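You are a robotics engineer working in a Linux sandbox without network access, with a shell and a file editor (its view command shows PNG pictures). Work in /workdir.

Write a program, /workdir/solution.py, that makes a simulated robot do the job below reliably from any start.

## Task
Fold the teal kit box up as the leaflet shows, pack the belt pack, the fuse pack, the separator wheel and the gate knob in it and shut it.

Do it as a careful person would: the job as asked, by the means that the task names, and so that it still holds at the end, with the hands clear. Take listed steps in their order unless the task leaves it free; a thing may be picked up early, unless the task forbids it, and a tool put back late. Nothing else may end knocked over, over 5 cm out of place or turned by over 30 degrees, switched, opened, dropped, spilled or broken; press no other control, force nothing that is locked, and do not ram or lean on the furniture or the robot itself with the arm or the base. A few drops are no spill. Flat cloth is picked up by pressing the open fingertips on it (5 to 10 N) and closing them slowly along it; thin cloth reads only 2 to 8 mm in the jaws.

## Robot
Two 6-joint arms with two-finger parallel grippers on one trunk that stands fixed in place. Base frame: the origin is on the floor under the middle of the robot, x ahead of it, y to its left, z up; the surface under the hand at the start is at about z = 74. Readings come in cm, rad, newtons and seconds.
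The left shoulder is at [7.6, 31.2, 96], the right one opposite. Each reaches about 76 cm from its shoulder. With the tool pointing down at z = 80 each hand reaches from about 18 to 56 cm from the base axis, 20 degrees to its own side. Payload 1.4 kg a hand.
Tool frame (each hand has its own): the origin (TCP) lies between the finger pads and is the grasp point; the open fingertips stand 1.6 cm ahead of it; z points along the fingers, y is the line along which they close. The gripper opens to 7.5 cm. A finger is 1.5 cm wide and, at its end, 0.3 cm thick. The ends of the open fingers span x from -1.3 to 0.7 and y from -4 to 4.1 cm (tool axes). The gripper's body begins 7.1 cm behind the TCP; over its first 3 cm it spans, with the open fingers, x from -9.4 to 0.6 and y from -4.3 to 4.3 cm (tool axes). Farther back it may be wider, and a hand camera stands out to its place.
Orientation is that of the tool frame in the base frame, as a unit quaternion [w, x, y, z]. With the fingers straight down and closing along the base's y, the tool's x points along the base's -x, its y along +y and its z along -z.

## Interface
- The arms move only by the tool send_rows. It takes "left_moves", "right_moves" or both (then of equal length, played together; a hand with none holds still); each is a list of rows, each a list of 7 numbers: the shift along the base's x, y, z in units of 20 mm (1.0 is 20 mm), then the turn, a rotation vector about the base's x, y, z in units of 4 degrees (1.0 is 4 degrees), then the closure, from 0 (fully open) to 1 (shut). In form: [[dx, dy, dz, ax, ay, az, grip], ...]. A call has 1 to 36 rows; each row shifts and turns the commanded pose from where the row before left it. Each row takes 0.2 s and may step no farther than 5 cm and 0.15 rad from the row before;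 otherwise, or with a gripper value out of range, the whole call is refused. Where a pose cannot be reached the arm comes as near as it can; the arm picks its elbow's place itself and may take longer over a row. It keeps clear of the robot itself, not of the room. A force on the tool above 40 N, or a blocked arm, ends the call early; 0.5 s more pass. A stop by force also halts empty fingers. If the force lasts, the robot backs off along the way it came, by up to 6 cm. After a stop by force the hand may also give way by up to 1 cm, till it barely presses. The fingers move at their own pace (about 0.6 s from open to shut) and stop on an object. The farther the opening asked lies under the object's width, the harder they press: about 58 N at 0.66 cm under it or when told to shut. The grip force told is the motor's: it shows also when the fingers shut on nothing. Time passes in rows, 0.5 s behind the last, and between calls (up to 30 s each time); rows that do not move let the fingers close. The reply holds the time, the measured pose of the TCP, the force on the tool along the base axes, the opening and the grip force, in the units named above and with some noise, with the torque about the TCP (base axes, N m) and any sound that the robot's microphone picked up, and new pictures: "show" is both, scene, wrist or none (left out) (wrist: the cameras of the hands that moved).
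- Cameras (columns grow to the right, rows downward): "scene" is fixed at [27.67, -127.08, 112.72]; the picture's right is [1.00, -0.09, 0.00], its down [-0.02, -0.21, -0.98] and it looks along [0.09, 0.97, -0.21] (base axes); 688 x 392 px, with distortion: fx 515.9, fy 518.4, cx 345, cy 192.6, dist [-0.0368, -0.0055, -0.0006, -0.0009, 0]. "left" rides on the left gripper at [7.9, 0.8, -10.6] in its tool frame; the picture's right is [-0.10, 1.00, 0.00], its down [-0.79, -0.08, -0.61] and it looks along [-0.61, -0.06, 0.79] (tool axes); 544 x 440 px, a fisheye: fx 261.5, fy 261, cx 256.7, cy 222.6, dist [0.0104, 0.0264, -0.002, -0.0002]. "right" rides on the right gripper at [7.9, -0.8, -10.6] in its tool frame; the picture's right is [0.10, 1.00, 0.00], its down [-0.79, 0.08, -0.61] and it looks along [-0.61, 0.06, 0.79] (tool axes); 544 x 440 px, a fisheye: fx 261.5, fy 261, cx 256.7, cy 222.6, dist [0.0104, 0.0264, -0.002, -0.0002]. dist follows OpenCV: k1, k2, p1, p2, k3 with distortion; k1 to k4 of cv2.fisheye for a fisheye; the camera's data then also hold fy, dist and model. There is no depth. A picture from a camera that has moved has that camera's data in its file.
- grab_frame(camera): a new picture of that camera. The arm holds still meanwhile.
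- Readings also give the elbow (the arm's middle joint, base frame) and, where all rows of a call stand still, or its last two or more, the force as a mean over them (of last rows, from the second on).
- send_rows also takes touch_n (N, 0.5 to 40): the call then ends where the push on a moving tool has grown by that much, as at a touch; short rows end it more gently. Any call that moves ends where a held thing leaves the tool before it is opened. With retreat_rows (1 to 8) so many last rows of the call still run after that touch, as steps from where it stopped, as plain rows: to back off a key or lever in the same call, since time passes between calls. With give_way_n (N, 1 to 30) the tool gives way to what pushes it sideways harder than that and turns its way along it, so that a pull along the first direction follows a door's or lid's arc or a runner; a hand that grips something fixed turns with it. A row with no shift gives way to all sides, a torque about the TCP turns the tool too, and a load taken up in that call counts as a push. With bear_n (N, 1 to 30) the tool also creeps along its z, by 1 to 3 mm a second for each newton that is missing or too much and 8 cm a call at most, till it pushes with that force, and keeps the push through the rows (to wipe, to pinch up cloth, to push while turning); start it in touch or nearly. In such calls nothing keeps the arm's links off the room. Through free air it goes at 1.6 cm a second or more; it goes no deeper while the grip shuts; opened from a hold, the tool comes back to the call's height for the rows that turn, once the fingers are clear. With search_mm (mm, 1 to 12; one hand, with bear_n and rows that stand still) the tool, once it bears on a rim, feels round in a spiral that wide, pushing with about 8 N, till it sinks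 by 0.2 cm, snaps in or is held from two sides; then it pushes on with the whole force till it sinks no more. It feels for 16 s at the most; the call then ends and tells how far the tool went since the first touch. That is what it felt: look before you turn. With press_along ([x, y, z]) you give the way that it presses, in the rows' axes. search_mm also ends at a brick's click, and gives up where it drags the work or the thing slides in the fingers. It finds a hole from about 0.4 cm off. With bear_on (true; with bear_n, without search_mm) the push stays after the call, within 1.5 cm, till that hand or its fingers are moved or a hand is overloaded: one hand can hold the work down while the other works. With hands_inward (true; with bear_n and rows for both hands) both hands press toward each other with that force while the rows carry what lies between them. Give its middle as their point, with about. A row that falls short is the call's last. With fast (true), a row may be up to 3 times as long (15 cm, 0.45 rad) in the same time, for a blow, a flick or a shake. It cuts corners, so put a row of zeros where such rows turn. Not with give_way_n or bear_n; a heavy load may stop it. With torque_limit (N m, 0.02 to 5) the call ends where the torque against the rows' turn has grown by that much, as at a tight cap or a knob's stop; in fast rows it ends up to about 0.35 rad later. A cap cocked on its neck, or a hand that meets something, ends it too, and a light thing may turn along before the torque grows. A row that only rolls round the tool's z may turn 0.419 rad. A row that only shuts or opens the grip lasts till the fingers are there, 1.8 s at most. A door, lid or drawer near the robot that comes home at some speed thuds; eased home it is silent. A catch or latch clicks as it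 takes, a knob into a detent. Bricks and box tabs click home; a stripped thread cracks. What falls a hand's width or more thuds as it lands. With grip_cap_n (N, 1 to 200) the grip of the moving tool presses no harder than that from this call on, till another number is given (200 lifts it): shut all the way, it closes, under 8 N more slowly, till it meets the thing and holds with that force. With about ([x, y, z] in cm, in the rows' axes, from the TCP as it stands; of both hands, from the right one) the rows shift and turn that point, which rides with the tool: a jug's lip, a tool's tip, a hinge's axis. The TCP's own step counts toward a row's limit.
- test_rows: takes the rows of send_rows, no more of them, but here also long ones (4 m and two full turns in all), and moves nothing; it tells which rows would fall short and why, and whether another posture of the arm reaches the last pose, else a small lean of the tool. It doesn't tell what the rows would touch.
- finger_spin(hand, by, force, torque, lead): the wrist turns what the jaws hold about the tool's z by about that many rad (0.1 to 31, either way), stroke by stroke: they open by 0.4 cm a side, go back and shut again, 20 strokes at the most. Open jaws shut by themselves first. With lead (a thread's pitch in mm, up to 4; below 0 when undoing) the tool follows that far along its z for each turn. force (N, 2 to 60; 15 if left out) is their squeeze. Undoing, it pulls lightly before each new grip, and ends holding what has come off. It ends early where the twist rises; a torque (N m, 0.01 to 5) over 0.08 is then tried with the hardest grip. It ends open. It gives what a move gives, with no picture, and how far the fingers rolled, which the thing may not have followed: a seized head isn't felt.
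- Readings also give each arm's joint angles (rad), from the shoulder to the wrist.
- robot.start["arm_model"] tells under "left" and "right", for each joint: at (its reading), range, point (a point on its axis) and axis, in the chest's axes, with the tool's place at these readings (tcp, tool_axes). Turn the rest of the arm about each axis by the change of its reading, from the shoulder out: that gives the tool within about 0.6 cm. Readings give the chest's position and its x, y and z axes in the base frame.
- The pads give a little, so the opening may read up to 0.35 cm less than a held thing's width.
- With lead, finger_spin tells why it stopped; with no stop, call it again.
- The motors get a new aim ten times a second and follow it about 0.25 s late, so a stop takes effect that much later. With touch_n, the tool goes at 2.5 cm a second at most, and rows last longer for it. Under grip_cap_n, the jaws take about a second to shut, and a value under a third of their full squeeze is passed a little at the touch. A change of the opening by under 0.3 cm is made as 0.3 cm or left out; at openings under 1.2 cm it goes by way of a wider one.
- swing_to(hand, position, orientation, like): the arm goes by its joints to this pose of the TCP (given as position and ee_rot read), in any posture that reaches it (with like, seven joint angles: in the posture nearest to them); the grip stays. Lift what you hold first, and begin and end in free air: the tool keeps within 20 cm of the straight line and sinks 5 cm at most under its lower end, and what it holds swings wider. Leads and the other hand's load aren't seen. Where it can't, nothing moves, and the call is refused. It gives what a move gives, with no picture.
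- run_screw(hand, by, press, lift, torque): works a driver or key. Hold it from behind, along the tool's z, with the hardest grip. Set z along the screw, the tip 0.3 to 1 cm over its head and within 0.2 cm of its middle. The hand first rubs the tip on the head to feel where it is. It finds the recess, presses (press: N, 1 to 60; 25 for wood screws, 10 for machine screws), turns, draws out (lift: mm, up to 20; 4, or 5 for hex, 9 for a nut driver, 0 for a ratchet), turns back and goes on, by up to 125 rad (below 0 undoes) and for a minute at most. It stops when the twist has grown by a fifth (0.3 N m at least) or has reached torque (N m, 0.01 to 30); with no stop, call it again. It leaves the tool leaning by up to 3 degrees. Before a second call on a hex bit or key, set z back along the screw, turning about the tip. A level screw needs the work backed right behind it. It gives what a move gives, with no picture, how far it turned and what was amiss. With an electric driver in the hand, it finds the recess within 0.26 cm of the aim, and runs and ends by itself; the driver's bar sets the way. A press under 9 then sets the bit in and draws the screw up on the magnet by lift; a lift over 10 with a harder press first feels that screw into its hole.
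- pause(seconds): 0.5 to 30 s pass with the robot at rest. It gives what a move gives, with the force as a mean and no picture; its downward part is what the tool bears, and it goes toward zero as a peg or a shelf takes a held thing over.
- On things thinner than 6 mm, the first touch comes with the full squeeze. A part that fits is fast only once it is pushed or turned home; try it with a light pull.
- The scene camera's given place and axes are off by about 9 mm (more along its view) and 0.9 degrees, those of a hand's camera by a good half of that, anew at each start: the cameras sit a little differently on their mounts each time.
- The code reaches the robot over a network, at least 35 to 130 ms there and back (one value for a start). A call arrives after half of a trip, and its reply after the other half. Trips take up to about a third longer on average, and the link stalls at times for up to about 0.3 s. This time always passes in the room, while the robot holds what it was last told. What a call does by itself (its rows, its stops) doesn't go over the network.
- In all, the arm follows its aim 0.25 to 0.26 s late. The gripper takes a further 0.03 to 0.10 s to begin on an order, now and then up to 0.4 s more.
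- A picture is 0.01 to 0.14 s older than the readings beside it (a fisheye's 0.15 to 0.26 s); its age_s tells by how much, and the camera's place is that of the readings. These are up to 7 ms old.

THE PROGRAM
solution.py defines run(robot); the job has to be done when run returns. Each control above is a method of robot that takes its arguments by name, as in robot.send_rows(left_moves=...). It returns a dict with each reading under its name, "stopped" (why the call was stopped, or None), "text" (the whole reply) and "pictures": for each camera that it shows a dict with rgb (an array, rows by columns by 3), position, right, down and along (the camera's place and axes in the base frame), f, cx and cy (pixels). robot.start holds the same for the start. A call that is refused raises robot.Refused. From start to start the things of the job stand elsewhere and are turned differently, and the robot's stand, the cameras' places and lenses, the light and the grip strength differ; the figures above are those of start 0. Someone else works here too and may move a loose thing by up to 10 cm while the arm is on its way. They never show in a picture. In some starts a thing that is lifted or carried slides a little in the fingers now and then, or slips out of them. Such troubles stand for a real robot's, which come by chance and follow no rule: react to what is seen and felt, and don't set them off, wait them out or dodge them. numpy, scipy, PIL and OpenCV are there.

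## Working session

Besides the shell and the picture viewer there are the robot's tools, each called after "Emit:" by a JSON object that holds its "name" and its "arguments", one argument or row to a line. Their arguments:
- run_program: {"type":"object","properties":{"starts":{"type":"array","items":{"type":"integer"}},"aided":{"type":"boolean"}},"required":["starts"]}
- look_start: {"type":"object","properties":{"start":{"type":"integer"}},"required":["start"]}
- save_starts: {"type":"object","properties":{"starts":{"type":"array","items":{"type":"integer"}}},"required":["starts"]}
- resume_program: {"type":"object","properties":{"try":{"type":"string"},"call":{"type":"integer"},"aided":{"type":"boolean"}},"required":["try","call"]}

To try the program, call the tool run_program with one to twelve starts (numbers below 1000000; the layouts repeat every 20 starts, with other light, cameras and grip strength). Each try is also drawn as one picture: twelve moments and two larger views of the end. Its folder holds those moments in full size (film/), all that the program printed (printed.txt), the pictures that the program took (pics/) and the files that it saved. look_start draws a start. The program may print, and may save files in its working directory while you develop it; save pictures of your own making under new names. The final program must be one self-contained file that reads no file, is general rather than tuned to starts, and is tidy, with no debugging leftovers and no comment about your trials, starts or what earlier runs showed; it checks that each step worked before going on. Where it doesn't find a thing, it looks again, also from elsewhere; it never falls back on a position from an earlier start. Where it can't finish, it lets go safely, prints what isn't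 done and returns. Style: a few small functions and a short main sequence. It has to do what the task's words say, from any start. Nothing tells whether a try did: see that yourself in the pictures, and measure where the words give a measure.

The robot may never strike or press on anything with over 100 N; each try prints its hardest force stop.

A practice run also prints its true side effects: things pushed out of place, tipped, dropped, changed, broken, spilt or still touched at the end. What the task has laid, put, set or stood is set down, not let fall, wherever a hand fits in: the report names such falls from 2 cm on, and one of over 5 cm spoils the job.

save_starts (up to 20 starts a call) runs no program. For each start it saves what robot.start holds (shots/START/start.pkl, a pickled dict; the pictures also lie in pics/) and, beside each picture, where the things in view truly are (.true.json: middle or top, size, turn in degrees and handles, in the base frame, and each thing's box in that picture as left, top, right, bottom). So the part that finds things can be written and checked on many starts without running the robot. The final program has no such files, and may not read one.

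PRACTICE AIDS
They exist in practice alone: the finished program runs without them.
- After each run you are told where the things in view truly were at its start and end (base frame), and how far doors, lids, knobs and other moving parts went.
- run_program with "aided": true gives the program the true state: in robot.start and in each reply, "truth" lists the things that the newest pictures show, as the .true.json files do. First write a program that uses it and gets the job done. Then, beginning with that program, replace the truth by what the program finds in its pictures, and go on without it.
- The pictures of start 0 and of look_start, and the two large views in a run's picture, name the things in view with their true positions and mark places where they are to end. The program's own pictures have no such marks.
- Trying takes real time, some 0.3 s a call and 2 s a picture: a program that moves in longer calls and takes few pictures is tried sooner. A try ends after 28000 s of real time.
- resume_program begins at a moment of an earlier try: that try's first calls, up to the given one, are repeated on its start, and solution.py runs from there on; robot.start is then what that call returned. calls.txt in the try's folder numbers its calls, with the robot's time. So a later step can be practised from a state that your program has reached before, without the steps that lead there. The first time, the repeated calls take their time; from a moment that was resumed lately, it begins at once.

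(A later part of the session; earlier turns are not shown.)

```bash
cd /workdir/dev; ls -la; wc -l *.py; cat p1_geometry.py
```

```text
total 26880
drwxr-xr-x 2 agent agent     4096 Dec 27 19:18 .
drwxr-xr-x 7 agent agent     4096 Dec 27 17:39 ..
-rw-r--r-- 1 agent agent     4806 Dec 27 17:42 base.py
-rw-r--r-- 1 agent agent  2137256 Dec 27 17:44 calib.pkl
-rw-r--r-- 1 agent agent     1520 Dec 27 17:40 cam.py
-rw-r--r-- 1 agent agent     5566 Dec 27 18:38 dbg.py
-rwxr-xr-x 1 agent agent     3398 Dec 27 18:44 dry.py
-rw-r--r-- 1 agent agent     1323 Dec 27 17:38 e1.py
-rw-r--r-- 1 agent agent     1017 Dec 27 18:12 e10.py
-rw-r--r-- 1 agent agent     2729 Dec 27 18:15 e11.py
-rw-r--r-- 1 agent agent      532 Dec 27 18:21 e12.py
-rw-r--r-- 1 agent agent      852 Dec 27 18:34 e13.py
-rw-r--r-- 1 agent agent      201 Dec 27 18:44 e14.py
-rw-r--r-- 1 agent agent     1575 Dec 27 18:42 e15.py
-rw-r--r-- 1 agent agent     1978 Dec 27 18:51 e16.py
-rw-r--r-- 1 agent agent     2174 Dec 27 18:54 e17.py
-rw-r--r-- 1 agent agent     2236 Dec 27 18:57 e18.py
-rw-r--r-- 1 agent agent     1718 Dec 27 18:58 e19.py
-rw-r--r-- 1 agent agent     1260 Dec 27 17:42 e2.py
-rw-r--r-- 1 agent agent     1987 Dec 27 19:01 e20.py
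-rw-r--r-- 1 agent agent     2224 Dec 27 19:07 e21.py
-rw-r--r-- 1 agent agent     1643 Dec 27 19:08 e22.py
-rw-r--r-- 1 agent agent     3023 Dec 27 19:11 e23.py
-rw-r--r-- 1 agent agent     2142 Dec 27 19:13 e24.py
-rw-r--r-- 1 agent agent     2303 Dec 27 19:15 e25.py
-rw-r--r-- 1 agent agent     2600 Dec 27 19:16 e26.py
-rw-r--r-- 1 agent agent     2362 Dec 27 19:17 e27.py
-rw-r--r-- 1 agent agent      503 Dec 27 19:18 e28.py
-rw-r--r-- 1 agent agent      977 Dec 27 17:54 e3.py
-rw-r--r-- 1 agent agent      855 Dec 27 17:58 e4.py
-rw-r--r-- 1 agent agent     1388 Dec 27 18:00 e5.py
-rw-r--r-- 1 agent agent      910 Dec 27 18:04 e6.py
-rw-r--r-- 1 agent agent      671 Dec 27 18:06 e7.py
-rw-r--r-- 1 agent agent     1644 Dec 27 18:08 e8.py
-rw-r--r-- 1 agent agent     2715 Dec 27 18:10 e9.py
-rw-r--r-- 1 agent agent     2074 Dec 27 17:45 errmodel.py
-rw-r--r-- 1 agent agent     4365 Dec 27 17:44 flatfit.py
-rw-r--r-- 1 agent agent      273 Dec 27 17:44 lg.py
-rw-r--r-- 1 agent agent     3756 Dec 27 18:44 lib.py
-rw-r--r-- 1 agent agent 25034528 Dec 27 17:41 median.npy
-rwxr-xr-x 1 agent agent      626 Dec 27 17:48 mk.py
-rw-r--r-- 1 agent agent      763 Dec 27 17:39 mont.py
-rw-r--r-- 1 agent agent     1376 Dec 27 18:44 opt.py
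-rw-r--r-- 1 agent agent     3013 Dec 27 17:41 outline.py
-rw-r--r-- 1 agent agent     9956 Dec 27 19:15 p1_geometry.py
-rw-r--r-- 1 agent agent     9226 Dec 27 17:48 p2_belief.py
-rw-r--r-- 1 agent agent     6883 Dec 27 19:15 p3_rig.py
-rw-r--r-- 1 agent agent     6212 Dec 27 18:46 p4_fold.py
-rw-r--r-- 1 agent agent    52189 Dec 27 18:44 probe.pkl
-rw-r--r-- 1 agent agent      546 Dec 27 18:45 show.py
-rw-r--r-- 1 agent agent     1083 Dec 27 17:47 t1.py
-rw-r--r-- 1 agent agent     1499 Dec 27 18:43 t10.py
-rw-r--r-- 1 agent agent     1107 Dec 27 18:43 t11.py
-rw-r--r-- 1 agent agent      300 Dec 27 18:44 t12.py
-rw-r--r-- 1 agent agent      321 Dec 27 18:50 t13.py
-rw-r--r-- 1 agent agent      689 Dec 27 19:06 t14.py
-rw-r--r-- 1 agent agent      280 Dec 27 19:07 t15.py
-rw-r--r-- 1 agent agent     1162 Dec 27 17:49 t2.py
-rw-r--r-- 1 agent agent      369 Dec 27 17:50 t3.py
-rw-r--r-- 1 agent agent      217 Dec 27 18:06 t4.py
-rw-r--r-- 1 agent agent     1226 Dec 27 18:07 t5.py
-rw-r--r-- 1 agent agent     2267 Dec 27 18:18 t6.py
-rw-r--r-- 1 agent agent      747 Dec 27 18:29 t7.py
-rw-r--r-- 1 agent agent     1414 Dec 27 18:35 t8.py
-rw-r--r-- 1 agent agent      948 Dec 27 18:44 t9.py
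-rw-r--r-- 1 agent agent      750 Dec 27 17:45 tips.py
-rw-r--r-- 1 agent agent     1569 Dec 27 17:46 tips2.py
   120 base.py
    35 cam.py
    99 dbg.py
    57 dry.py
    20 e1.py
    18 e10.py
    45 e11.py
    10 e12.py
    13 e13.py
     4 e14.py
    24 e15.py
    40 e16.py
    43 e17.py
    44 e18.py
    34 e19.py
    26 e2.py
    38 e20.py
    42 e21.py
    37 e22.py
    63 e23.py
    45 e24.py
    47 e25.py
    51 e26.py
    46 e27.py
    10 e28.py
    20 e3.py
    17 e4.py
    22 e5.py
    15 e6.py
    12 e7.py
    29 e8.py
    45 e9.py
    37 errmodel.py
    70 flatfit.py
     6 lg.py
    80 lib.py
    13 mk.py
    13 mont.py
    22 opt.py
    55 outline.py
   239 p1_geometry.py
   186 p2_belief.py
   137 p3_rig.py
   131 p4_fold.py
     9 show.py
    22 t1.py
    29 t10.py
    20 t11.py
     4 t12.py
     7 t13.py
    13 t14.py
     6 t15.py
    21 t2.py
     9 t3.py
     5 t4.py
    17 t5.py
    35 t6.py
    17 t7.py
    19 t8.py
    13 t9.py
    14 tips.py
    27 tips2.py
  2447 total
import re

import cv2
import numpy as np
from scipy.ndimage import map_coordinates
from scipy.spatial.transform import Rotation

HANDS = ("left", "right")
TABLE = 74.0  # height of the bench; lengths are in cm and angles in degrees throughout
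CARD = 0.15  # half the card's thickness


class Failed(Exception):
    """A step that could not be done."""


# ---------------------------------------------------------------- poses (4 x 4 matrices)

X, Y, Z = np.eye(3)


def turn(axis, deg, at=(0, 0, 0)):
    """Rotation about the unit vector `axis` through the point `at`."""
    k = np.array([[0, -axis[2], axis[1]], [axis[2], 0, -axis[0]], [-axis[1], axis[0], 0]])
    a = np.radians(deg)
    t = np.eye(4)
    t[:3, :3] += np.sin(a) * k + (1 - np.cos(a)) * k @ k
    t[:3, 3] = at - t[:3, :3] @ at
    return t


def shift(*v):
    t = np.eye(4)
    t[:3, 3] = np.hstack(v)
    return t


def twist(v):
    """Pose from a shift and a rotation vector."""
    angle = np.linalg.norm(v[3:])
    return shift(v[:3]) @ turn(v[3:] / max(angle, 1e-12), angle)


def frame(position, axes):
    t = shift(position)
    t[:3, :3] = Rotation.from_matrix(np.array(axes, float).T).as_matrix()
    return t


def apply(t, points):
    return np.asarray(points, float) @ t[:3, :3].T + t[:3, 3]


def between(a, b):
    """Shift and rotation vector that lead from pose a to pose b."""
    return np.r_[b[:3, 3] - a[:3, 3], Rotation.from_matrix(b[:3, :3] @ a[:3, :3].T).as_rotvec(degrees=True)]


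def moved(a, step):
    b = twist(np.r_[0, 0, 0, step[3:]]) @ a
    b[:3, 3] = a[:3, 3] + step[:3]
    return b


inv = np.linalg.inv


def unit(v):
    return v / np.maximum(np.linalg.norm(v, axis=-1, keepdims=True), 1e-9)


# ---------------------------------------------------------------- the arms

JOINTS = [0, 1, 3, 4, 5, 6]
# What the readings may be off by: joint zeros, sag per N m, the arm's foot, the camera's mount.
ARM_ERRORS = np.r_[1, 2, 2, 3, 2, 2, 0.1, 0.15, 0.6, 1, 0.8, 0.5, 0.4, 0.4, 0.8, 0.1, 0.55, 0.55, 0.55, 0.6, 0.6, 0.6]
JOINT_SPRINGS = np.array([5, 5, 5, 0.175, 0.175, 0.175])  # N m for each degree that a joint is off its aim
LINK_MASSES = np.array([1.47, 0.98, 0.47, 0.4, 0.6])


class Arm:
    def __init__(self, start, hand):
        model, chest = start["arm_model"][hand], np.array(start["chest position"])
        self.zero = np.degrees(model["at"])[JOINTS]
        self.limits = np.degrees(model["range"])[JOINTS]
        self.points = np.array(model["point"])[JOINTS] + chest
        self.axes = unit(np.array(model["axis"])[JOINTS])
        self.tool = frame(model["tcp"] + chest, model["tool_axes"])

    def chain(self, q):
        """Tool pose, joint places and joint axes as the robot reads them at the joint angles q."""
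        t, points, axes = np.eye(4), [], []
        for axis, point, change in zip(self.axes, self.points, q - self.zero):
            points.append(apply(t, point))
            axes.append(t[:3, :3] @ axis)
            t = t @ turn(axis, change, point)
        return t @ self.tool, np.array(points), np.array(axes)

    def error(self, q, errors):
        """The transform from the tool's read pose to its true one."""
        tool, points, axes = self.chain(q)
        weights = np.vstack([(points[1:5] + points[2:]) / 2, apply(tool, (-3.5, 0, -9))])
        torque = [0.098 * LINK_MASSES[j:] @ np.cross(weights[j:] - points[j + 1], -Z) @ axes[j + 1] for j in range(4)]
        true = self.chain(q + errors[:6] + np.r_[0, errors[6:10] * torque, 0])[0]
        foot = shift(self.points[0])
        return foot @ twist(errors[10:16]) @ inv(foot) @ true @ inv(tool)

    def lead(self, q, force):
        """The transform by which the aim has to lead the tool for it to push with this force."""
        tool, points, axes = self.chain(q)
        torque = np.cross(axes, apply(tool, (0, 0, 1.5)) - points) @ force / 100
        return self.chain(q + torque / JOINT_SPRINGS)[0] @ inv(tool)

    def solve(self, pose, q):
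        """Joint angles near q for a read pose, and how far they miss it."""
        for _ in range(30):
            tool, points, axes = self.chain(q)
            miss = between(tool, pose) * [1, 1, 1, 0.3, 0.3, 0.3]
            if np.linalg.norm(miss) < 0.02:
                break
            jacobian = np.vstack([np.radians(np.cross(axes, tool[:3, 3] - points).T), 0.3 * axes.T])
            step = np.linalg.solve(jacobian.T @ jacobian + 2e-4 * np.eye(6), jacobian.T @ miss)
            q = np.clip(q + step * min(1, 30 / np.abs(step).max()), *self.limits.T)
        return q, np.linalg.norm(miss)


# ---------------------------------------------------------------- the box
# Box frame: origin in the middle of the floor, x toward the far side wall, y toward the lid.

def both_halves(half):
    return half + [(-x, y) for x, y in half[::-1]]


def box_panels():
    """Each panel's parent, a point on its crease, the crease's axis and its outline in the flat blank."""
    panels = {
        "floor": (None, None, None, both_halves([(9.65, -8.17), (9.65, 8.17)])),
        "front": ("floor", (0, -8.17, 0), -X, both_halves([(9.65, -13.66), (9.65, -8.17)])),
        "rim": ("front", (0, -13.66, 0), -X, both_halves([(9.4, -14.34), (9.4, -13.66)])),
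        "inner": ("rim", (0, -14.34, 0), -X, both_halves([(9.1, -19.6), (9.4, -14.34)])),
        "back": ("floor", (0, 8.17, 0), X, both_halves([(9.6, 8.17), (9.6, 13.66)])),
        "lid": ("back", (0, 13.66, 0), X, both_halves([(9.24, 13.66), (9.24, 28.96)])),
        "flap": ("lid", (0, 28.96, 0), X, both_halves([(8.7, 28.96), (7.5, 33.55)])),
    }
    side = [(9.65, -7.8), (15.15, -7.8), (15.15, 7.8), (9.65, 7.8)]
    ear = [(9.95, 7.8), (14.96, 7.8), (14.96, 11.78), (14, 13.75), (9.95, 13.75)]
    wing = [(9.24, 14.2), (10.6, 14.8), (11.9, 16), (12.96, 17.6), (13.86, 19.5), (13.86, 26.4), (9.24, 28.25)]
    for name, s in (("near", -1), ("far", 1)):
        panels[name + " side"] = ("floor", (9.65 * s, 0, 0), -s * Y, [(s * x, y) for x, y in side][::s])
        panels[name + " wing"] = ("lid", (9.24 * s, 0, 0), -s * Y, [(s * x, y) for x, y in wing][::s])
        for end, e in (("front", -1), ("back", 1)):
            outline = [(s * x, e * y) for x, y in ear][::s * e]
            panels[f"{name} {end} ear"] = (name + " side", (0, 7.8 * e, 0), e * X, outline)
    return panels


PANELS = box_panels()
CREASES = list(PANELS)[1:]


def panel_poses(angles):
    """For each panel, the transform from the flat blank to the box frame."""
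    poses = {"floor": np.eye(4)}
    for name in CREASES:
        parent, at, axis, _ = PANELS[name]
        poses[name] = poses[parent] @ turn(axis, angles.get(name, 0), at)
    return poses


def edge_samples():
    """Points along all panel edges, with outward normals, panel numbers and whether the edge is a cut one."""
    rows = []
    for number, (_, _, _, outline) in enumerate(PANELS.values()):
        for a, b in zip(np.array(outline), np.roll(outline, -1, 0)):
            length, along = np.linalg.norm(b - a), unit(b - a)
            for t in np.arange(0.35, length - 0.25, 0.5):
                p, normal = a + t * along, np.array([along[1], -along[0]])
                joined = any(cv2.pointPolygonTest(np.float32(o[3]), tuple(p + 0.03 * normal), False) > 0
                             for o in PANELS.values())
                rows.append([*p, 0, *normal, 0, number, not joined])
    rows = np.array(rows)
    return rows[:, :3], rows[:, 3:6], rows[:, 6].astype(int), rows[:, 7] > 0


EDGE_POINTS, EDGE_NORMALS, EDGE_PANEL, EDGE_CUT = edge_samples()


def first_hit(poses, eye, points):
    """Where the rays from eye through points first meet the card, in units of the way to the points."""
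    nearest = np.full(len(points), np.inf)
    for name, pose in poses.items():
        back = inv(pose)
        e, p = apply(back, eye), apply(back, points)
        t = e[2] / (e[2] - p[:, 2] + 1e-12)
        hit = (e + t[:, None] * (p - e))[:, :2]
        corners = np.array(PANELS[name][3])
        normals = (np.roll(corners, -1, 0) - corners)[:, ::-1] * [1, -1]
        inside = (hit @ normals.T < (corners * normals).sum(1)).all(1) & (t > 0)
        nearest[inside] = np.minimum(nearest, t)[inside]
    return nearest


# ---------------------------------------------------------------- pictures

def project(picture, points):
    """Pixels of points given in the camera's frame."""
    k = picture["dist"]
    r = np.hypot(points[..., 0], points[..., 1]) + 1e-9
    a = np.arctan2(r, points[..., 2])
    if picture["model"] == "fisheye":
        radius = a * np.polyval([k[3], k[2], k[1], k[0], 1], np.minimum(a, 1.6) ** 2)
    else:
        a = np.tan(np.minimum(a, 1.0))
        radius = a * np.polyval([k[4], k[1], k[0], 1], a ** 2)
    return points[..., :2] * (radius / r)[..., None] * [picture["f"], picture["fy"]] + [picture["cx"], picture["cy"]]


def sample(image, pixels):
    return map_coordinates(image, [pixels[..., 1], pixels[..., 0]], order=1)


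def tealness(rgb):
    rgb = cv2.GaussianBlur(rgb.astype(np.float32), (0, 0), 0.6)
    return (rgb[..., 1] - rgb[..., 0]) / (rgb.sum(-1) + 30)


def fingertip_pixels(images):
    """The two open fingertips, from several pictures of one hand camera: only the fingers stay dark in all."""
    value = cv2.GaussianBlur(np.max([image.max(-1) for image in images], 0).astype(np.float32), (0, 0), 0.6)
    level = (np.percentile(value[240:330, 100:420], 15) + np.percentile(value[120:200, 120:400], 10)) / 2
    dark = cv2.resize(value, None, fx=4, fy=4, interpolation=cv2.INTER_CUBIC) < level
    labels = cv2.connectedComponents(dark[:1200].astype(np.uint8))[1]
    tips = []
    for left in (440, 1160):
        strip = labels[:, left:left + 480]
        rows, columns = np.nonzero(strip == np.bincount(strip[1040:1160].ravel(), minlength=2)[1:].argmax() + 1)
        top = rows < rows.min() + 12
        tips.append([columns[top].mean() + left, rows[top].mean()])
    return (np.array(tips) - 1.5) / 4
```

```bash
cd /workdir/dev; cat p2_belief.py
```

```text
# ---------------------------------------------------------------- what is known of arms and box

ARM_PART = {hand: slice(22 * i, 22 * i + 22) for i, hand in enumerate(HANDS)}
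BOX_PART, CREASE_PART, PLAY_PART = slice(44, 47), slice(47, 47 + len(CREASES)), slice(-6, None)
PLAY = np.r_[0.08, 0.08, 0.08, 0.2, 0.2, 0.2]  # what a single picture's pose is off by, beyond the arm's errors
WIDE_SEARCH = (40, 30, 20, 14, 9, 6, 4, 3)
SEEN_TIPS = np.array([[0.55, -3.85, 1.35], [0.55, 3.85, 1.35]])  # in the tool frame


class View:
    """A hand camera's picture with the arm's readings."""

    def __init__(self, hand, picture, readings):
        self.hand, self.picture = hand, picture
        self.q = read_joints(readings, hand)
        self.tool = read_pose(readings, hand)
        self.camera = frame(picture["position"], [picture[axis] for axis in ("right", "down", "along")])
        self.teal = tealness(picture["rgb"])
        self.value = cv2.GaussianBlur(picture["rgb"].max(-1).astype(np.float32), (0, 0), 0.6)


def read_joints(readings, hand):
    return np.degrees(readings[hand + "_joint angles"])[JOINTS]


def read_pose(readings, hand):
    return frame(readings[hand + "_position"], Rotation.from_quat(np.roll(readings[hand + "_ee_rot"], -1)).as_matrix().T)


class Belief:
    """A Kalman filter over both arms' errors, the box's place and its crease angles, fed with edges in pictures."""

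    def __init__(self, start):
        self.arms = {hand: Arm(start, hand) for hand in HANDS}
        spread = np.r_[ARM_ERRORS, ARM_ERRORS, 3, 3, 5, np.full(len(CREASES), 0.1), PLAY]
        self.x, self.cov = np.zeros(len(spread)), np.diag(spread ** 2)

    def box(self, x=None):
        bx, by, yaw = (self.x if x is None else x)[BOX_PART]
        return shift(bx, by, TABLE + CARD) @ turn(Z, yaw)

    def angles(self, x=None):
        return dict(zip(CREASES, (self.x if x is None else x)[CREASE_PART]))

    def error(self, hand, q, x=None):
        return self.arms[hand].error(q, (self.x if x is None else x)[ARM_PART[hand]])

    def camera(self, view, x=None):
        x = self.x if x is None else x
        return self.error(view.hand, view.q, x) @ view.camera @ twist(x[ARM_PART[view.hand]][16:]) @ twist(x[PLAY_PART])

    def loosen(self, cm, deg):
        """The box may have moved by about so much."""
        self.cov[BOX_PART, BOX_PART] += np.diag([cm, cm, deg]) ** 2

    def expect(self, crease, angle, spread):
        self.reset(CREASE_PART.start + CREASES.index(crease), angle, spread)

    def reset(self, i, mean, spread):
        self.x[i], self.cov[i], self.cov[:, i] = mean, 0, 0
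        self.cov[i, i] = spread ** 2

    def jacobian(self, function, x, indices):
        value = function(x)
        jacobian = np.zeros(value.shape + x.shape)
        for i in indices:
            nudged = x.copy()
            nudged[i] += 1e-3
            jacobian[..., i] = (function(nudged) - value) * 1e3
        return value, jacobian

    def solve(self, x, jacobian, residual, weight):
        """One Gauss-Newton step from x: the new mean and covariance."""
        prior = inv(self.cov)
        cov = inv(prior + jacobian.T @ (jacobian * weight[:, None]))
        return x + cov @ (jacobian.T @ (weight * residual) + prior @ (self.x - x)), cov

    def see_fingertips(self, views):
        """Fixes where the camera sits on its hand."""
        view, part = views[0], ARM_PART[views[0].hand]
        tips = fingertip_pixels([v.picture["rgb"] for v in views]).ravel()
        mount = np.mean([inv(v.tool) @ v.camera for v in views], 0)
        x = self.x
        for _ in range(3):
            pixels, jacobian = self.jacobian(
                lambda s: project(view.picture, apply(inv(mount @ twist(s[part][16:])), SEEN_TIPS)).ravel(),
                x, range(part.start + 16, part.stop))
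            x, cov = self.solve(x, jacobian, tips - pixels, np.full(4, 0.4 ** -2))
        self.x, self.cov = x, cov

    def outline(self, view, x):
        """The points of the box's outline that the camera should see: their places in the blank and panel numbers."""
        poses = panel_poses(self.angles(x))
        stack = np.array(list(poses.values()))[EDGE_PANEL]
        eye = (inv(self.box(x)) @ self.camera(view, x))[:3, 3]
        points = np.einsum("nij,nj->ni", stack[:, :3, :3], EDGE_POINTS) + stack[:, :3, 3]
        normals, faces = np.einsum("nij,nj->ni", stack[:, :3, :3], EDGE_NORMALS), stack[:, :3, 2]
        outward = np.cross(np.cross(faces, normals), points - eye)
        outward = unit(outward * np.sign((outward * normals).sum(1))[:, None])
        face = np.sign((outward * faces).sum(1))[:, None] * CARD
        free = np.isinf(first_hit(poses, eye, points + 0.4 * outward))
        free &= np.isinf(first_hit(poses, eye, points + 0.15 * outward))
        return (EDGE_POINTS + face * Z)[free], EDGE_PANEL[free], (points + face * faces)[free], outward[free]

    def fit(self, view, widths):
        """Fits the box's outline to a picture, searching so many pixels far in turn. Changes nothing."""
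        for i, spread in enumerate(PLAY):
            self.reset(i - 6, 0, spread)
        x, everything = self.x.copy(), np.arange(len(self.x))
        for width in widths:
            flat, panel, points, outward = self.outline(view, x)
            to_camera = inv(self.camera(view, x)) @ self.box(x)
            pixels = project(view.picture, apply(to_camera, points))
            normals = unit(project(view.picture, apply(to_camera, points + 0.05 * outward)) - pixels)
            offset, found, expected = find_edges(view, pixels, normals, width)
            flat, panel, normals = np.c_[flat, np.ones(len(flat))][found], panel[found], normals[found]
            targets = (pixels[found] * normals).sum(1) + offset[found]

            def places(s):
                return inv(self.camera(view, s)) @ self.box(s) @ np.array(list(panel_poses(self.angles(s)).values()))

            poses, changes = self.jacobian(places, x, np.r_[everything[ARM_PART[view.hand]], everything[44:]])

            def across(p):
                return (project(view.picture, np.einsum("nij,nj->ni", p[panel, :3], flat)) * normals).sum(1)

            now = across(poses)
            jacobian = np.array([(across(poses + 1e-3 * changes[..., i]) - now) * 1e3 for i in everything]).T
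            start, scale = x, max(0.7, width / 5)
            for _ in range(4):
                residual = targets - now - jacobian @ (x - start)
                x, cov = self.solve(x, jacobian, residual, 0.5 / (scale ** 2 + residual ** 2))
        return x, cov, int((np.abs(residual) < 1.2).sum()), int(expected.sum())

    def see(self, view, widths=(20, 14, 9, 6, 4, 3)):
        x, cov, matched, expected = self.fit(view, widths)
        if matched > 25:
            self.x, self.cov = x, cov
        return matched, expected


def find_edges(view, pixels, normals, width):
    """Along each normal: the offset of the teal card's edge, whether one was found and whether one was due."""
    steps = np.arange(-width - 3, width + 3.1, 0.5)
    line = pixels[:, None] + normals[:, None] * steps[:, None]
    teal, value = sample(view.teal, line), sample(view.value, line)
    drop = teal[:, 4:-8] - teal[:, 8:-4]
    steps, rows = steps[6:-6], np.arange(len(line))
    score = drop * ((teal[:, :-12] > 0.05) & (teal[:, 12:] < -0.03) & (value[:, 12:] > 70))
    best = (score * np.exp(-(steps / width) ** 2)).argmax(1).clip(1, len(steps) - 2)
    a, b, c = (drop[rows, best + i] for i in (-1, 0, 1))
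    offset = steps[best] + 0.5 * np.clip(0.5 * (a - c) / np.minimum(a - 2 * b + c, -1e-6), -1, 1)
    return offset, score[rows, best] > 0.05, value.min(1) > 70


def blank_guesses(belief, view):
    """The places at which the flat blank, either way round, best covers the teal that a view shows on the bench."""
    gx, gy = np.meshgrid(np.arange(0, 90.0), np.arange(-60, 60.0), indexing="ij")
    grid = np.stack([gx, gy, np.full_like(gx, TABLE)], -1)
    teal = sample(view.teal, project(view.picture, apply(inv(belief.camera(view)), grid)))
    evidence = np.float32(teal > 0.06) - np.float32(teal < -0.06)
    guesses = []
    for yaw in range(-90, 270, 3):
        stencil = np.zeros((73, 73), np.float32)
        for *_, outline in PANELS.values():
            corners = apply(turn(Z, yaw), np.c_[outline, np.zeros(len(outline))])[:, 1::-1] + 36
            cv2.fillPoly(stencil, [np.int32(corners.round())], 1)
        score = cv2.filter2D(evidence, -1, stencil, borderType=cv2.BORDER_CONSTANT)
        guesses.append((score.max(), gx.flat[score.argmax()], gy.flat[score.argmax()], yaw))
    return [max(guesses[:60])[1:], max(guesses[60:])[1:]]


def find_blank(belief, view):
    """Finds the flat blank in a view, knowing nothing of its place. Tells whether it did."""
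    fits = []
    for guess in blank_guesses(belief, view):
        for i, mean, spread in zip(range(BOX_PART.start, BOX_PART.stop), guess, (10, 10, 15)):
            belief.reset(i, mean, spread)
        fits.append(belief.fit(view, WIDE_SEARCH))
    x, cov, matched, expected = max(fits, key=lambda f: f[2])
    if matched > max(120, 0.75 * expected):
        belief.x, belief.cov = x, cov
        return True
    return False
```

```bash
cd /workdir/dev; cat p3_rig.py p4_fold.py
```

```text
# ---------------------------------------------------------------- moving and looking

TIP = np.array([0.3, 0, 1.6])  # the end of the shut fingers, in the tool frame
OPEN, SHUT = 0.0, 1.0


def hand_at(tip, yaw=0, lean=(0, 0)):
    """Tool pose with the fingers' end at `tip`. At yaw 0 the camera is toward -x; the wrist leans toward `lean`."""
    tilt = twist(np.r_[0, 0, 0, -lean[1], lean[0], 0])
    return shift(tip) @ tilt @ turn(Z, yaw) @ turn(Y, 180) @ shift(-TIP)


def finger_at(tip, yaw, lean, side, gap=7.5):
    """As hand_at, for the end of one open finger: the one on this side (+1 or -1) along the tool's y."""
    return hand_at(tip, yaw, lean) @ shift(0, -side * (gap / 2 + 0.15), 0)


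class Rig:
    """The robot, moved in true coordinates."""

    def __init__(self, robot):
        self.robot, self.now = robot, robot.start
        self.belief = Belief(robot.start)
        self.aim = {hand: read_pose(self.now, hand) for hand in HANDS}
        self.goal = dict(self.aim)
        self.push = {hand: np.zeros(3) for hand in HANDS}
        self.grip = {hand: float(np.clip(1 - self.now[hand + "_grip_width"] / 7.5, 0, 1)) for hand in HANDS}

    @property
    def box(self):
        return self.belief.box()

    def pose(self, hand):
        """Where the tool truly is."""
        return self.belief.error(hand, read_joints(self.now, hand)) @ read_pose(self.now, hand)

    def tip(self, hand, side=0):
        """Where the fingers' end is, or that of the finger on one side, in the box frame."""
        return apply(inv(self.box) @ self.pose(hand), TIP + side * (self.now[hand + "_grip_width"] / 2 + 0.15) * Y)

    def aims(self, hand, poses, pushes):
        """What to tell the arm for the tool to be at these true poses and to push with these forces."""
        arm, q, aims = self.belief.arms[hand], read_joints(self.now, hand), []
        for pose, push in zip(poses, pushes):
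            for _ in range(2):
                q, miss = arm.solve(inv(self.belief.error(hand, q)) @ pose, q)
            if miss > 0.1 or q[2] < 32:
                raise Failed(f"a place is out of the {hand} arm's reach")
            aims.append(arm.lead(q, push) @ inv(self.belief.error(hand, q)) @ pose)
        return aims

    def move(self, paths, speed=10, grip=None, push=None, carrying=False, **options):
        """Takes hands through lists of true poses in step, at `speed` cm/s. Tells whether they got through.

        `grip` and `push` give a hand's closure and force: one for all of its poses, or one for each.
        """
        ends = {hand: [pose @ shift(TIP) for pose in [self.goal[hand], *path]] for hand, path in paths.items()}
        steps = {hand: np.array([between(a, b) for a, b in zip(way, way[1:])]) for hand, way in ends.items()}
        pushes = {hand: np.vstack([self.push[hand], np.broadcast_to((push or {}).get(hand, 0), (len(path), 3))])
                  for hand, path in paths.items()}
        cm, deg = 0.2 * speed, min(0.6 * speed + 2, 7)
        counts = np.max([np.linalg.norm(steps[hand][:, :3], axis=1) / cm + np.linalg.norm(np.diff(pushes[hand], axis=0), axis=1) / 2.5
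                         for hand in paths] + [np.linalg.norm(step[:, 3:], axis=1) / deg for step in steps.values()], 0)
        legs = [(leg, (i + 1) / n) for leg, n in enumerate(np.ceil(counts + 1e-6).astype(int)) for i in range(n)]
        rows = {}
        for hand, path in paths.items():
            poses = [moved(ends[hand][leg], t * steps[hand][leg]) @ shift(-TIP) for leg, t in legs]
            forces = [(1 - t) * pushes[hand][leg] + t * pushes[hand][leg + 1] for leg, t in legs]
            grips = np.broadcast_to((grip or {}).get(hand, self.grip[hand]), len(path))
            rows[hand] = list(zip(self.aims(hand, poses, forces), poses, forces, [grips[leg] for leg, _ in legs]))
        first = 0
        while first < len(legs):
            if self.send({hand: rows[hand][first:first + 36] for hand in rows}, **options):
                first += 36
            elif "held thing left" in self.now["text"] and not carrying:  # card slid along the jaws
                first += int(re.search(r"row (\d+)", self.now["text"])[1])
            else:
                return False
        return True

    def send(self, rows, **options):
        moves = {hand + "_moves": [[*(between(a[0], b[0]) / [2, 2, 2, 4, 4, 4]).tolist(), float(b[3])]
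                                   for a, b in zip([[self.aim[hand]]] + way, way)] for hand, way in rows.items()}
        self.now = self.robot.send_rows(**moves, **options)
        through = not self.now["stopped"] and "row " not in self.now["text"]
        for hand, way in rows.items():
            here = read_pose(self.now, hand), self.pose(hand), np.zeros(3), way[-1][3]
            self.aim[hand], self.goal[hand], self.push[hand], self.grip[hand] = way[-1] if through else here
        return through

    def go(self, hand, *poses, grip=None, push=(0, 0, 0), **options):
        """Takes one hand through poses, with forces, in the box frame."""
        return self.move({hand: [self.box @ pose for pose in poses]}, grip=None if grip is None else {hand: grip},
                         push={hand: np.array(push) @ self.box[:3, :3].T}, **options)

    def view(self, hand):
        return View(hand, self.robot.grab_frame(camera=hand)["pictures"][hand], self.now)

    def look(self, hand, widths=(30, 20, 14, 9, 6, 4, 3)):
        return self.belief.see(self.view(hand), widths)

    def press(self, hand, pose, force):
        """Presses down at a pose that just touches, with at least so many newtons."""
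        push = 0.4 * force
        for _ in range(4):
            self.go(hand, shift(0, 0, -0.2) @ pose, push=-push * Z, speed=4)
            lacking = force - self.now[hand + "_force"][2]
            if lacking < 1:
                break
            push += min(0.7 * lacking + 1, 6)

    def settle(self):
        self.now = self.robot.pause(seconds=0.5)


def survey(rig):
    """Finds the blank, and calibrates both arms on it."""
    belief, views = rig.belief, {hand: [] for hand in HANDS}
    stations = [((36, 22, 94), -20, (0, 0)), ((40, 14, 90), -80, (0, 15)), ((42, 12, 88), 10, (-15, 20)),
                ((34, 14, 88), -45, (10, 20))]
    for (x, y, z), yaw, (ahead, out) in stations:
        rig.move({hand: [hand_at((x, s * y - 3, z), s * yaw, (ahead, s * out))] for hand, s in zip(HANDS, (1, -1))},
                 speed=15)
        rig.settle()
        for hand in HANDS:
            views[hand].append(rig.view(hand))
    for hand in HANDS:
        belief.see_fingertips(views[hand])
    every = views["right"] + views["left"]
    first = next((view for view in every if find_blank(belief, view)), None)
    if first is None:
        raise Failed("the flat box was not found")
    for view in every:
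        if view is not first:
            belief.see(view, WIDE_SEARCH)


# ---------------------------------------------------------------- folding

OUTWARD = {"left": 1, "right": -1}  # each hand's own side, along y
OTHER = {"left": "right", "right": "left"}


def park(rig, *hands):
    """Takes hands up and out to their own sides, one after the other."""
    for hand in hands:
        s, pose = OUTWARD[hand], rig.goal[hand]
        up = shift(0, 0, max(0, TABLE + 7 - apply(pose, TIP)[2])) @ pose
        aside = shift(0, 8 * s * (s * pose[1, 3] < 12), 0) @ up
        rig.move({hand: [up, aside, hand_at((34, 26 * s, 84), -60 * s, (0, 15 * s))]}, speed=12)


def enter(rig, hand, pose, grip):
    """Brings a hand from its own side to just above a pose."""
    up = shift(0, 0, 7 - apply(pose, TIP)[2]) @ pose
    rig.go(hand, shift(0, 8 * OUTWARD[hand], 0) @ up, up, grip=grip, speed=12)


def hold(rig, hand, pose, force=20):
    """Holds the card down with the shut fingers."""
    rig.go(hand, shift(0, 0, 0.8) @ pose)
    rig.press(hand, pose, force)


class Flap:
    """A panel beside a flat one: where on its crease it is worked on, by which hand, and how the other one holds."""

    def __init__(self, crease, hand, spot, out, length, lean, holder):
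        self.crease, self.hand, self.length, self.lean, self.holder = crease, hand, length, lean, holder
        self.spot, self.out = np.r_[spot, 0.0], np.r_[out, 0.0]
        self.yaw = -90 * OUTWARD[hand] * abs(out[0])
        self.side = int(np.sign(hand_at((0, 0, 0), self.yaw)[:3, 1] @ self.out))

    def at(self, x, z, gap=7.5, lean=0):
        """The outer finger's end x outside the crease and z above it."""
        aside = 22 * OUTWARD[self.hand] * abs(self.out[0]) * Y
        return finger_at(self.spot + x * self.out + z * Z, self.yaw, (aside + (self.lean + lean) * self.out)[:2], self.side, gap)

    def finger(self, rig):
        """Where the outer finger's end is: how far outside the crease, and how far above it."""
        tip = rig.tip(self.hand, self.side) - self.spot
        return np.array([tip @ self.out, tip[2]])


def polar(radius, angle):
    return radius * np.array([np.cos(np.radians(angle)), np.sin(np.radians(angle))])


def lift_edge(rig, flap):
    """Leans a fingertip on a flat panel's edge and draws it up by friction, so that it stays ajar."""
    hand, length = flap.hand, flap.length
    rig.go(hand, flap.at(length + 1.3, 0.8), grip=OPEN)
    rig.press(hand, flap.at(length + 1.3, -CARD), 11)
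    note(rig, "down", [hand], side=flap.side)
    down, pressed = rig.push[hand][2] * Z, flap.at(length, -CARD - 0.2)
    flap.spot[2] = np.clip(flap.finger(rig)[1] + 0.35, -0.4, 0.5)
    rig.go(hand, pressed, flap.at(*polar(length, 9)), push=[down - 9 * flap.out, -9 * flap.out], speed=1.5)
    note(rig, "edge", [hand], side=flap.side)
    off = flap.finger(rig)[0] - length
    if abs(off) > 1.5:
        return False
    flap.spot += off * flap.out
    rig.go(hand, *[flap.at(*polar(length, a)) for a in (22, 35, 48)], push=-9 * flap.out, speed=3)
    note(rig, "lifted", [hand], side=flap.side, cam=hand)
    up = flap.finger(rig)[0] > polar(length, 48)[0] - 2.2
    rig.go(hand, flap.at(*polar(length, 35)), flap.at(length + 0.7, 2.2), speed=4)
    return up


def bend_over(rig, flap, angle):
    """Pushes a panel that stands ajar over to `angle`, holds it there a while and lets it spring back."""
    hand, length, radius = flap.hand, flap.length, flap.length - 1.7
    rig.go(hand, flap.at(length + 0.7, 2.2), flap.at(length + 0.7, 0.4), grip=OPEN, speed=5)
    way = [(flap.at(*polar(length, a) - (0, 1.6)), -4 * flap.out, OPEN) for a in (25, 40, 55)]
    for a in np.linspace(75, angle + 4, 6):
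        gap, normal = np.interp(a, (75, 120), (6.5, 3)), polar(1, a + 90)
        way.append((flap.at(*polar(radius, a) - 0.25 * normal, gap, np.interp(a, (75, 120), (2, 10))),
                    3.5 * (normal[0] * flap.out + normal[1] * Z), 1 - gap / 7.5))
    poses, pushes, grips = zip(*way)
    rig.go(hand, *poses, poses[-1], push=[*pushes, 2.5 * pushes[-1]], grip=[*grips, grips[-1]], speed=4)
    rig.now = rig.robot.pause(seconds=8)
    note(rig, "bent", [hand], side=flap.side, cam=hand)
    rig.go(hand, *poses[-2:3:-1], flap.at(2, radius + 0.3, 3), flap.at(2, length + 1.5, 3), speed=6)


def fold(rig, flap, angle):
    helper = OTHER[flap.hand]
    first = "right" if flap.spot[1] < 10 else "left"
    for hand in first, OTHER[first]:
        enter(rig, hand, *((flap.holder, SHUT) if hand == helper else (flap.at(flap.length + 1, 0), OPEN)))
        if hand == helper:
            hold(rig, helper, flap.holder)
    note(rig, "held", [helper])
    if lift_edge(rig, flap):
        bend_over(rig, flap, angle)
    rig.belief.expect(flap.crease, 0.64 * (angle - 13), 10)
    rig.belief.loosen(0.4, 1)
    rig.look(flap.hand)
    compare(rig, flap.crease)
    park(rig, OTHER[first], first)


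def drag(rig, x, y, yaw):
    """Slides the flat blank along the bench under both hands."""
    spots = {"left": hand_at((0, 19, CARD), -20, (0, 15)), "right": hand_at((0, -4, CARD), 20, (0, -15))}
    rig.move({hand: [rig.box @ shift(0, 0, z) @ spots[hand] for z in (8, 1)] for hand in HANDS}, grip=dict.fromkeys(HANDS, SHUT))
    for hand in HANDS:
        rig.press(hand, spots[hand], 8)
    held = np.array([rig.tip(hand)[:2] @ (1, 1j) for hand in HANDS])
    place, goal = rig.belief.x[BOX_PART], np.array([x, y, yaw])
    aim = place.copy()
    for _ in range(3):
        way = np.linspace(aim, aim + goal - place, 4)[1:]
        aim = way[-1]
        rig.move({hand: [shift(*p[:2], TABLE + CARD - 0.3) @ turn(Z, p[2]) @ spots[hand] for p in way] for hand in HANDS}, speed=5, push=dict(rig.push))
        tips = np.array([apply(rig.pose(hand), TIP)[:2] @ (1, 1j) for hand in HANDS])
        angle = np.angle(np.diff(tips) / np.diff(held))[0]
        middle = tips.mean() - held.mean() * np.exp(1j * angle)
        place[:] = middle.real, middle.imag, np.degrees(angle)
        print("   drag", place)
        if np.abs((goal - place) / (0.5, 0.7, 2)).max() < 1:
            break
    rig.move({hand: [shift(0, 0, z) @ rig.pose(hand) for z in (1, 10)] for hand in HANDS})
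    rig.belief.loosen(2, 5)
    for hand in HANDS:
        rig.look(hand, WIDE_SEARCH)
```

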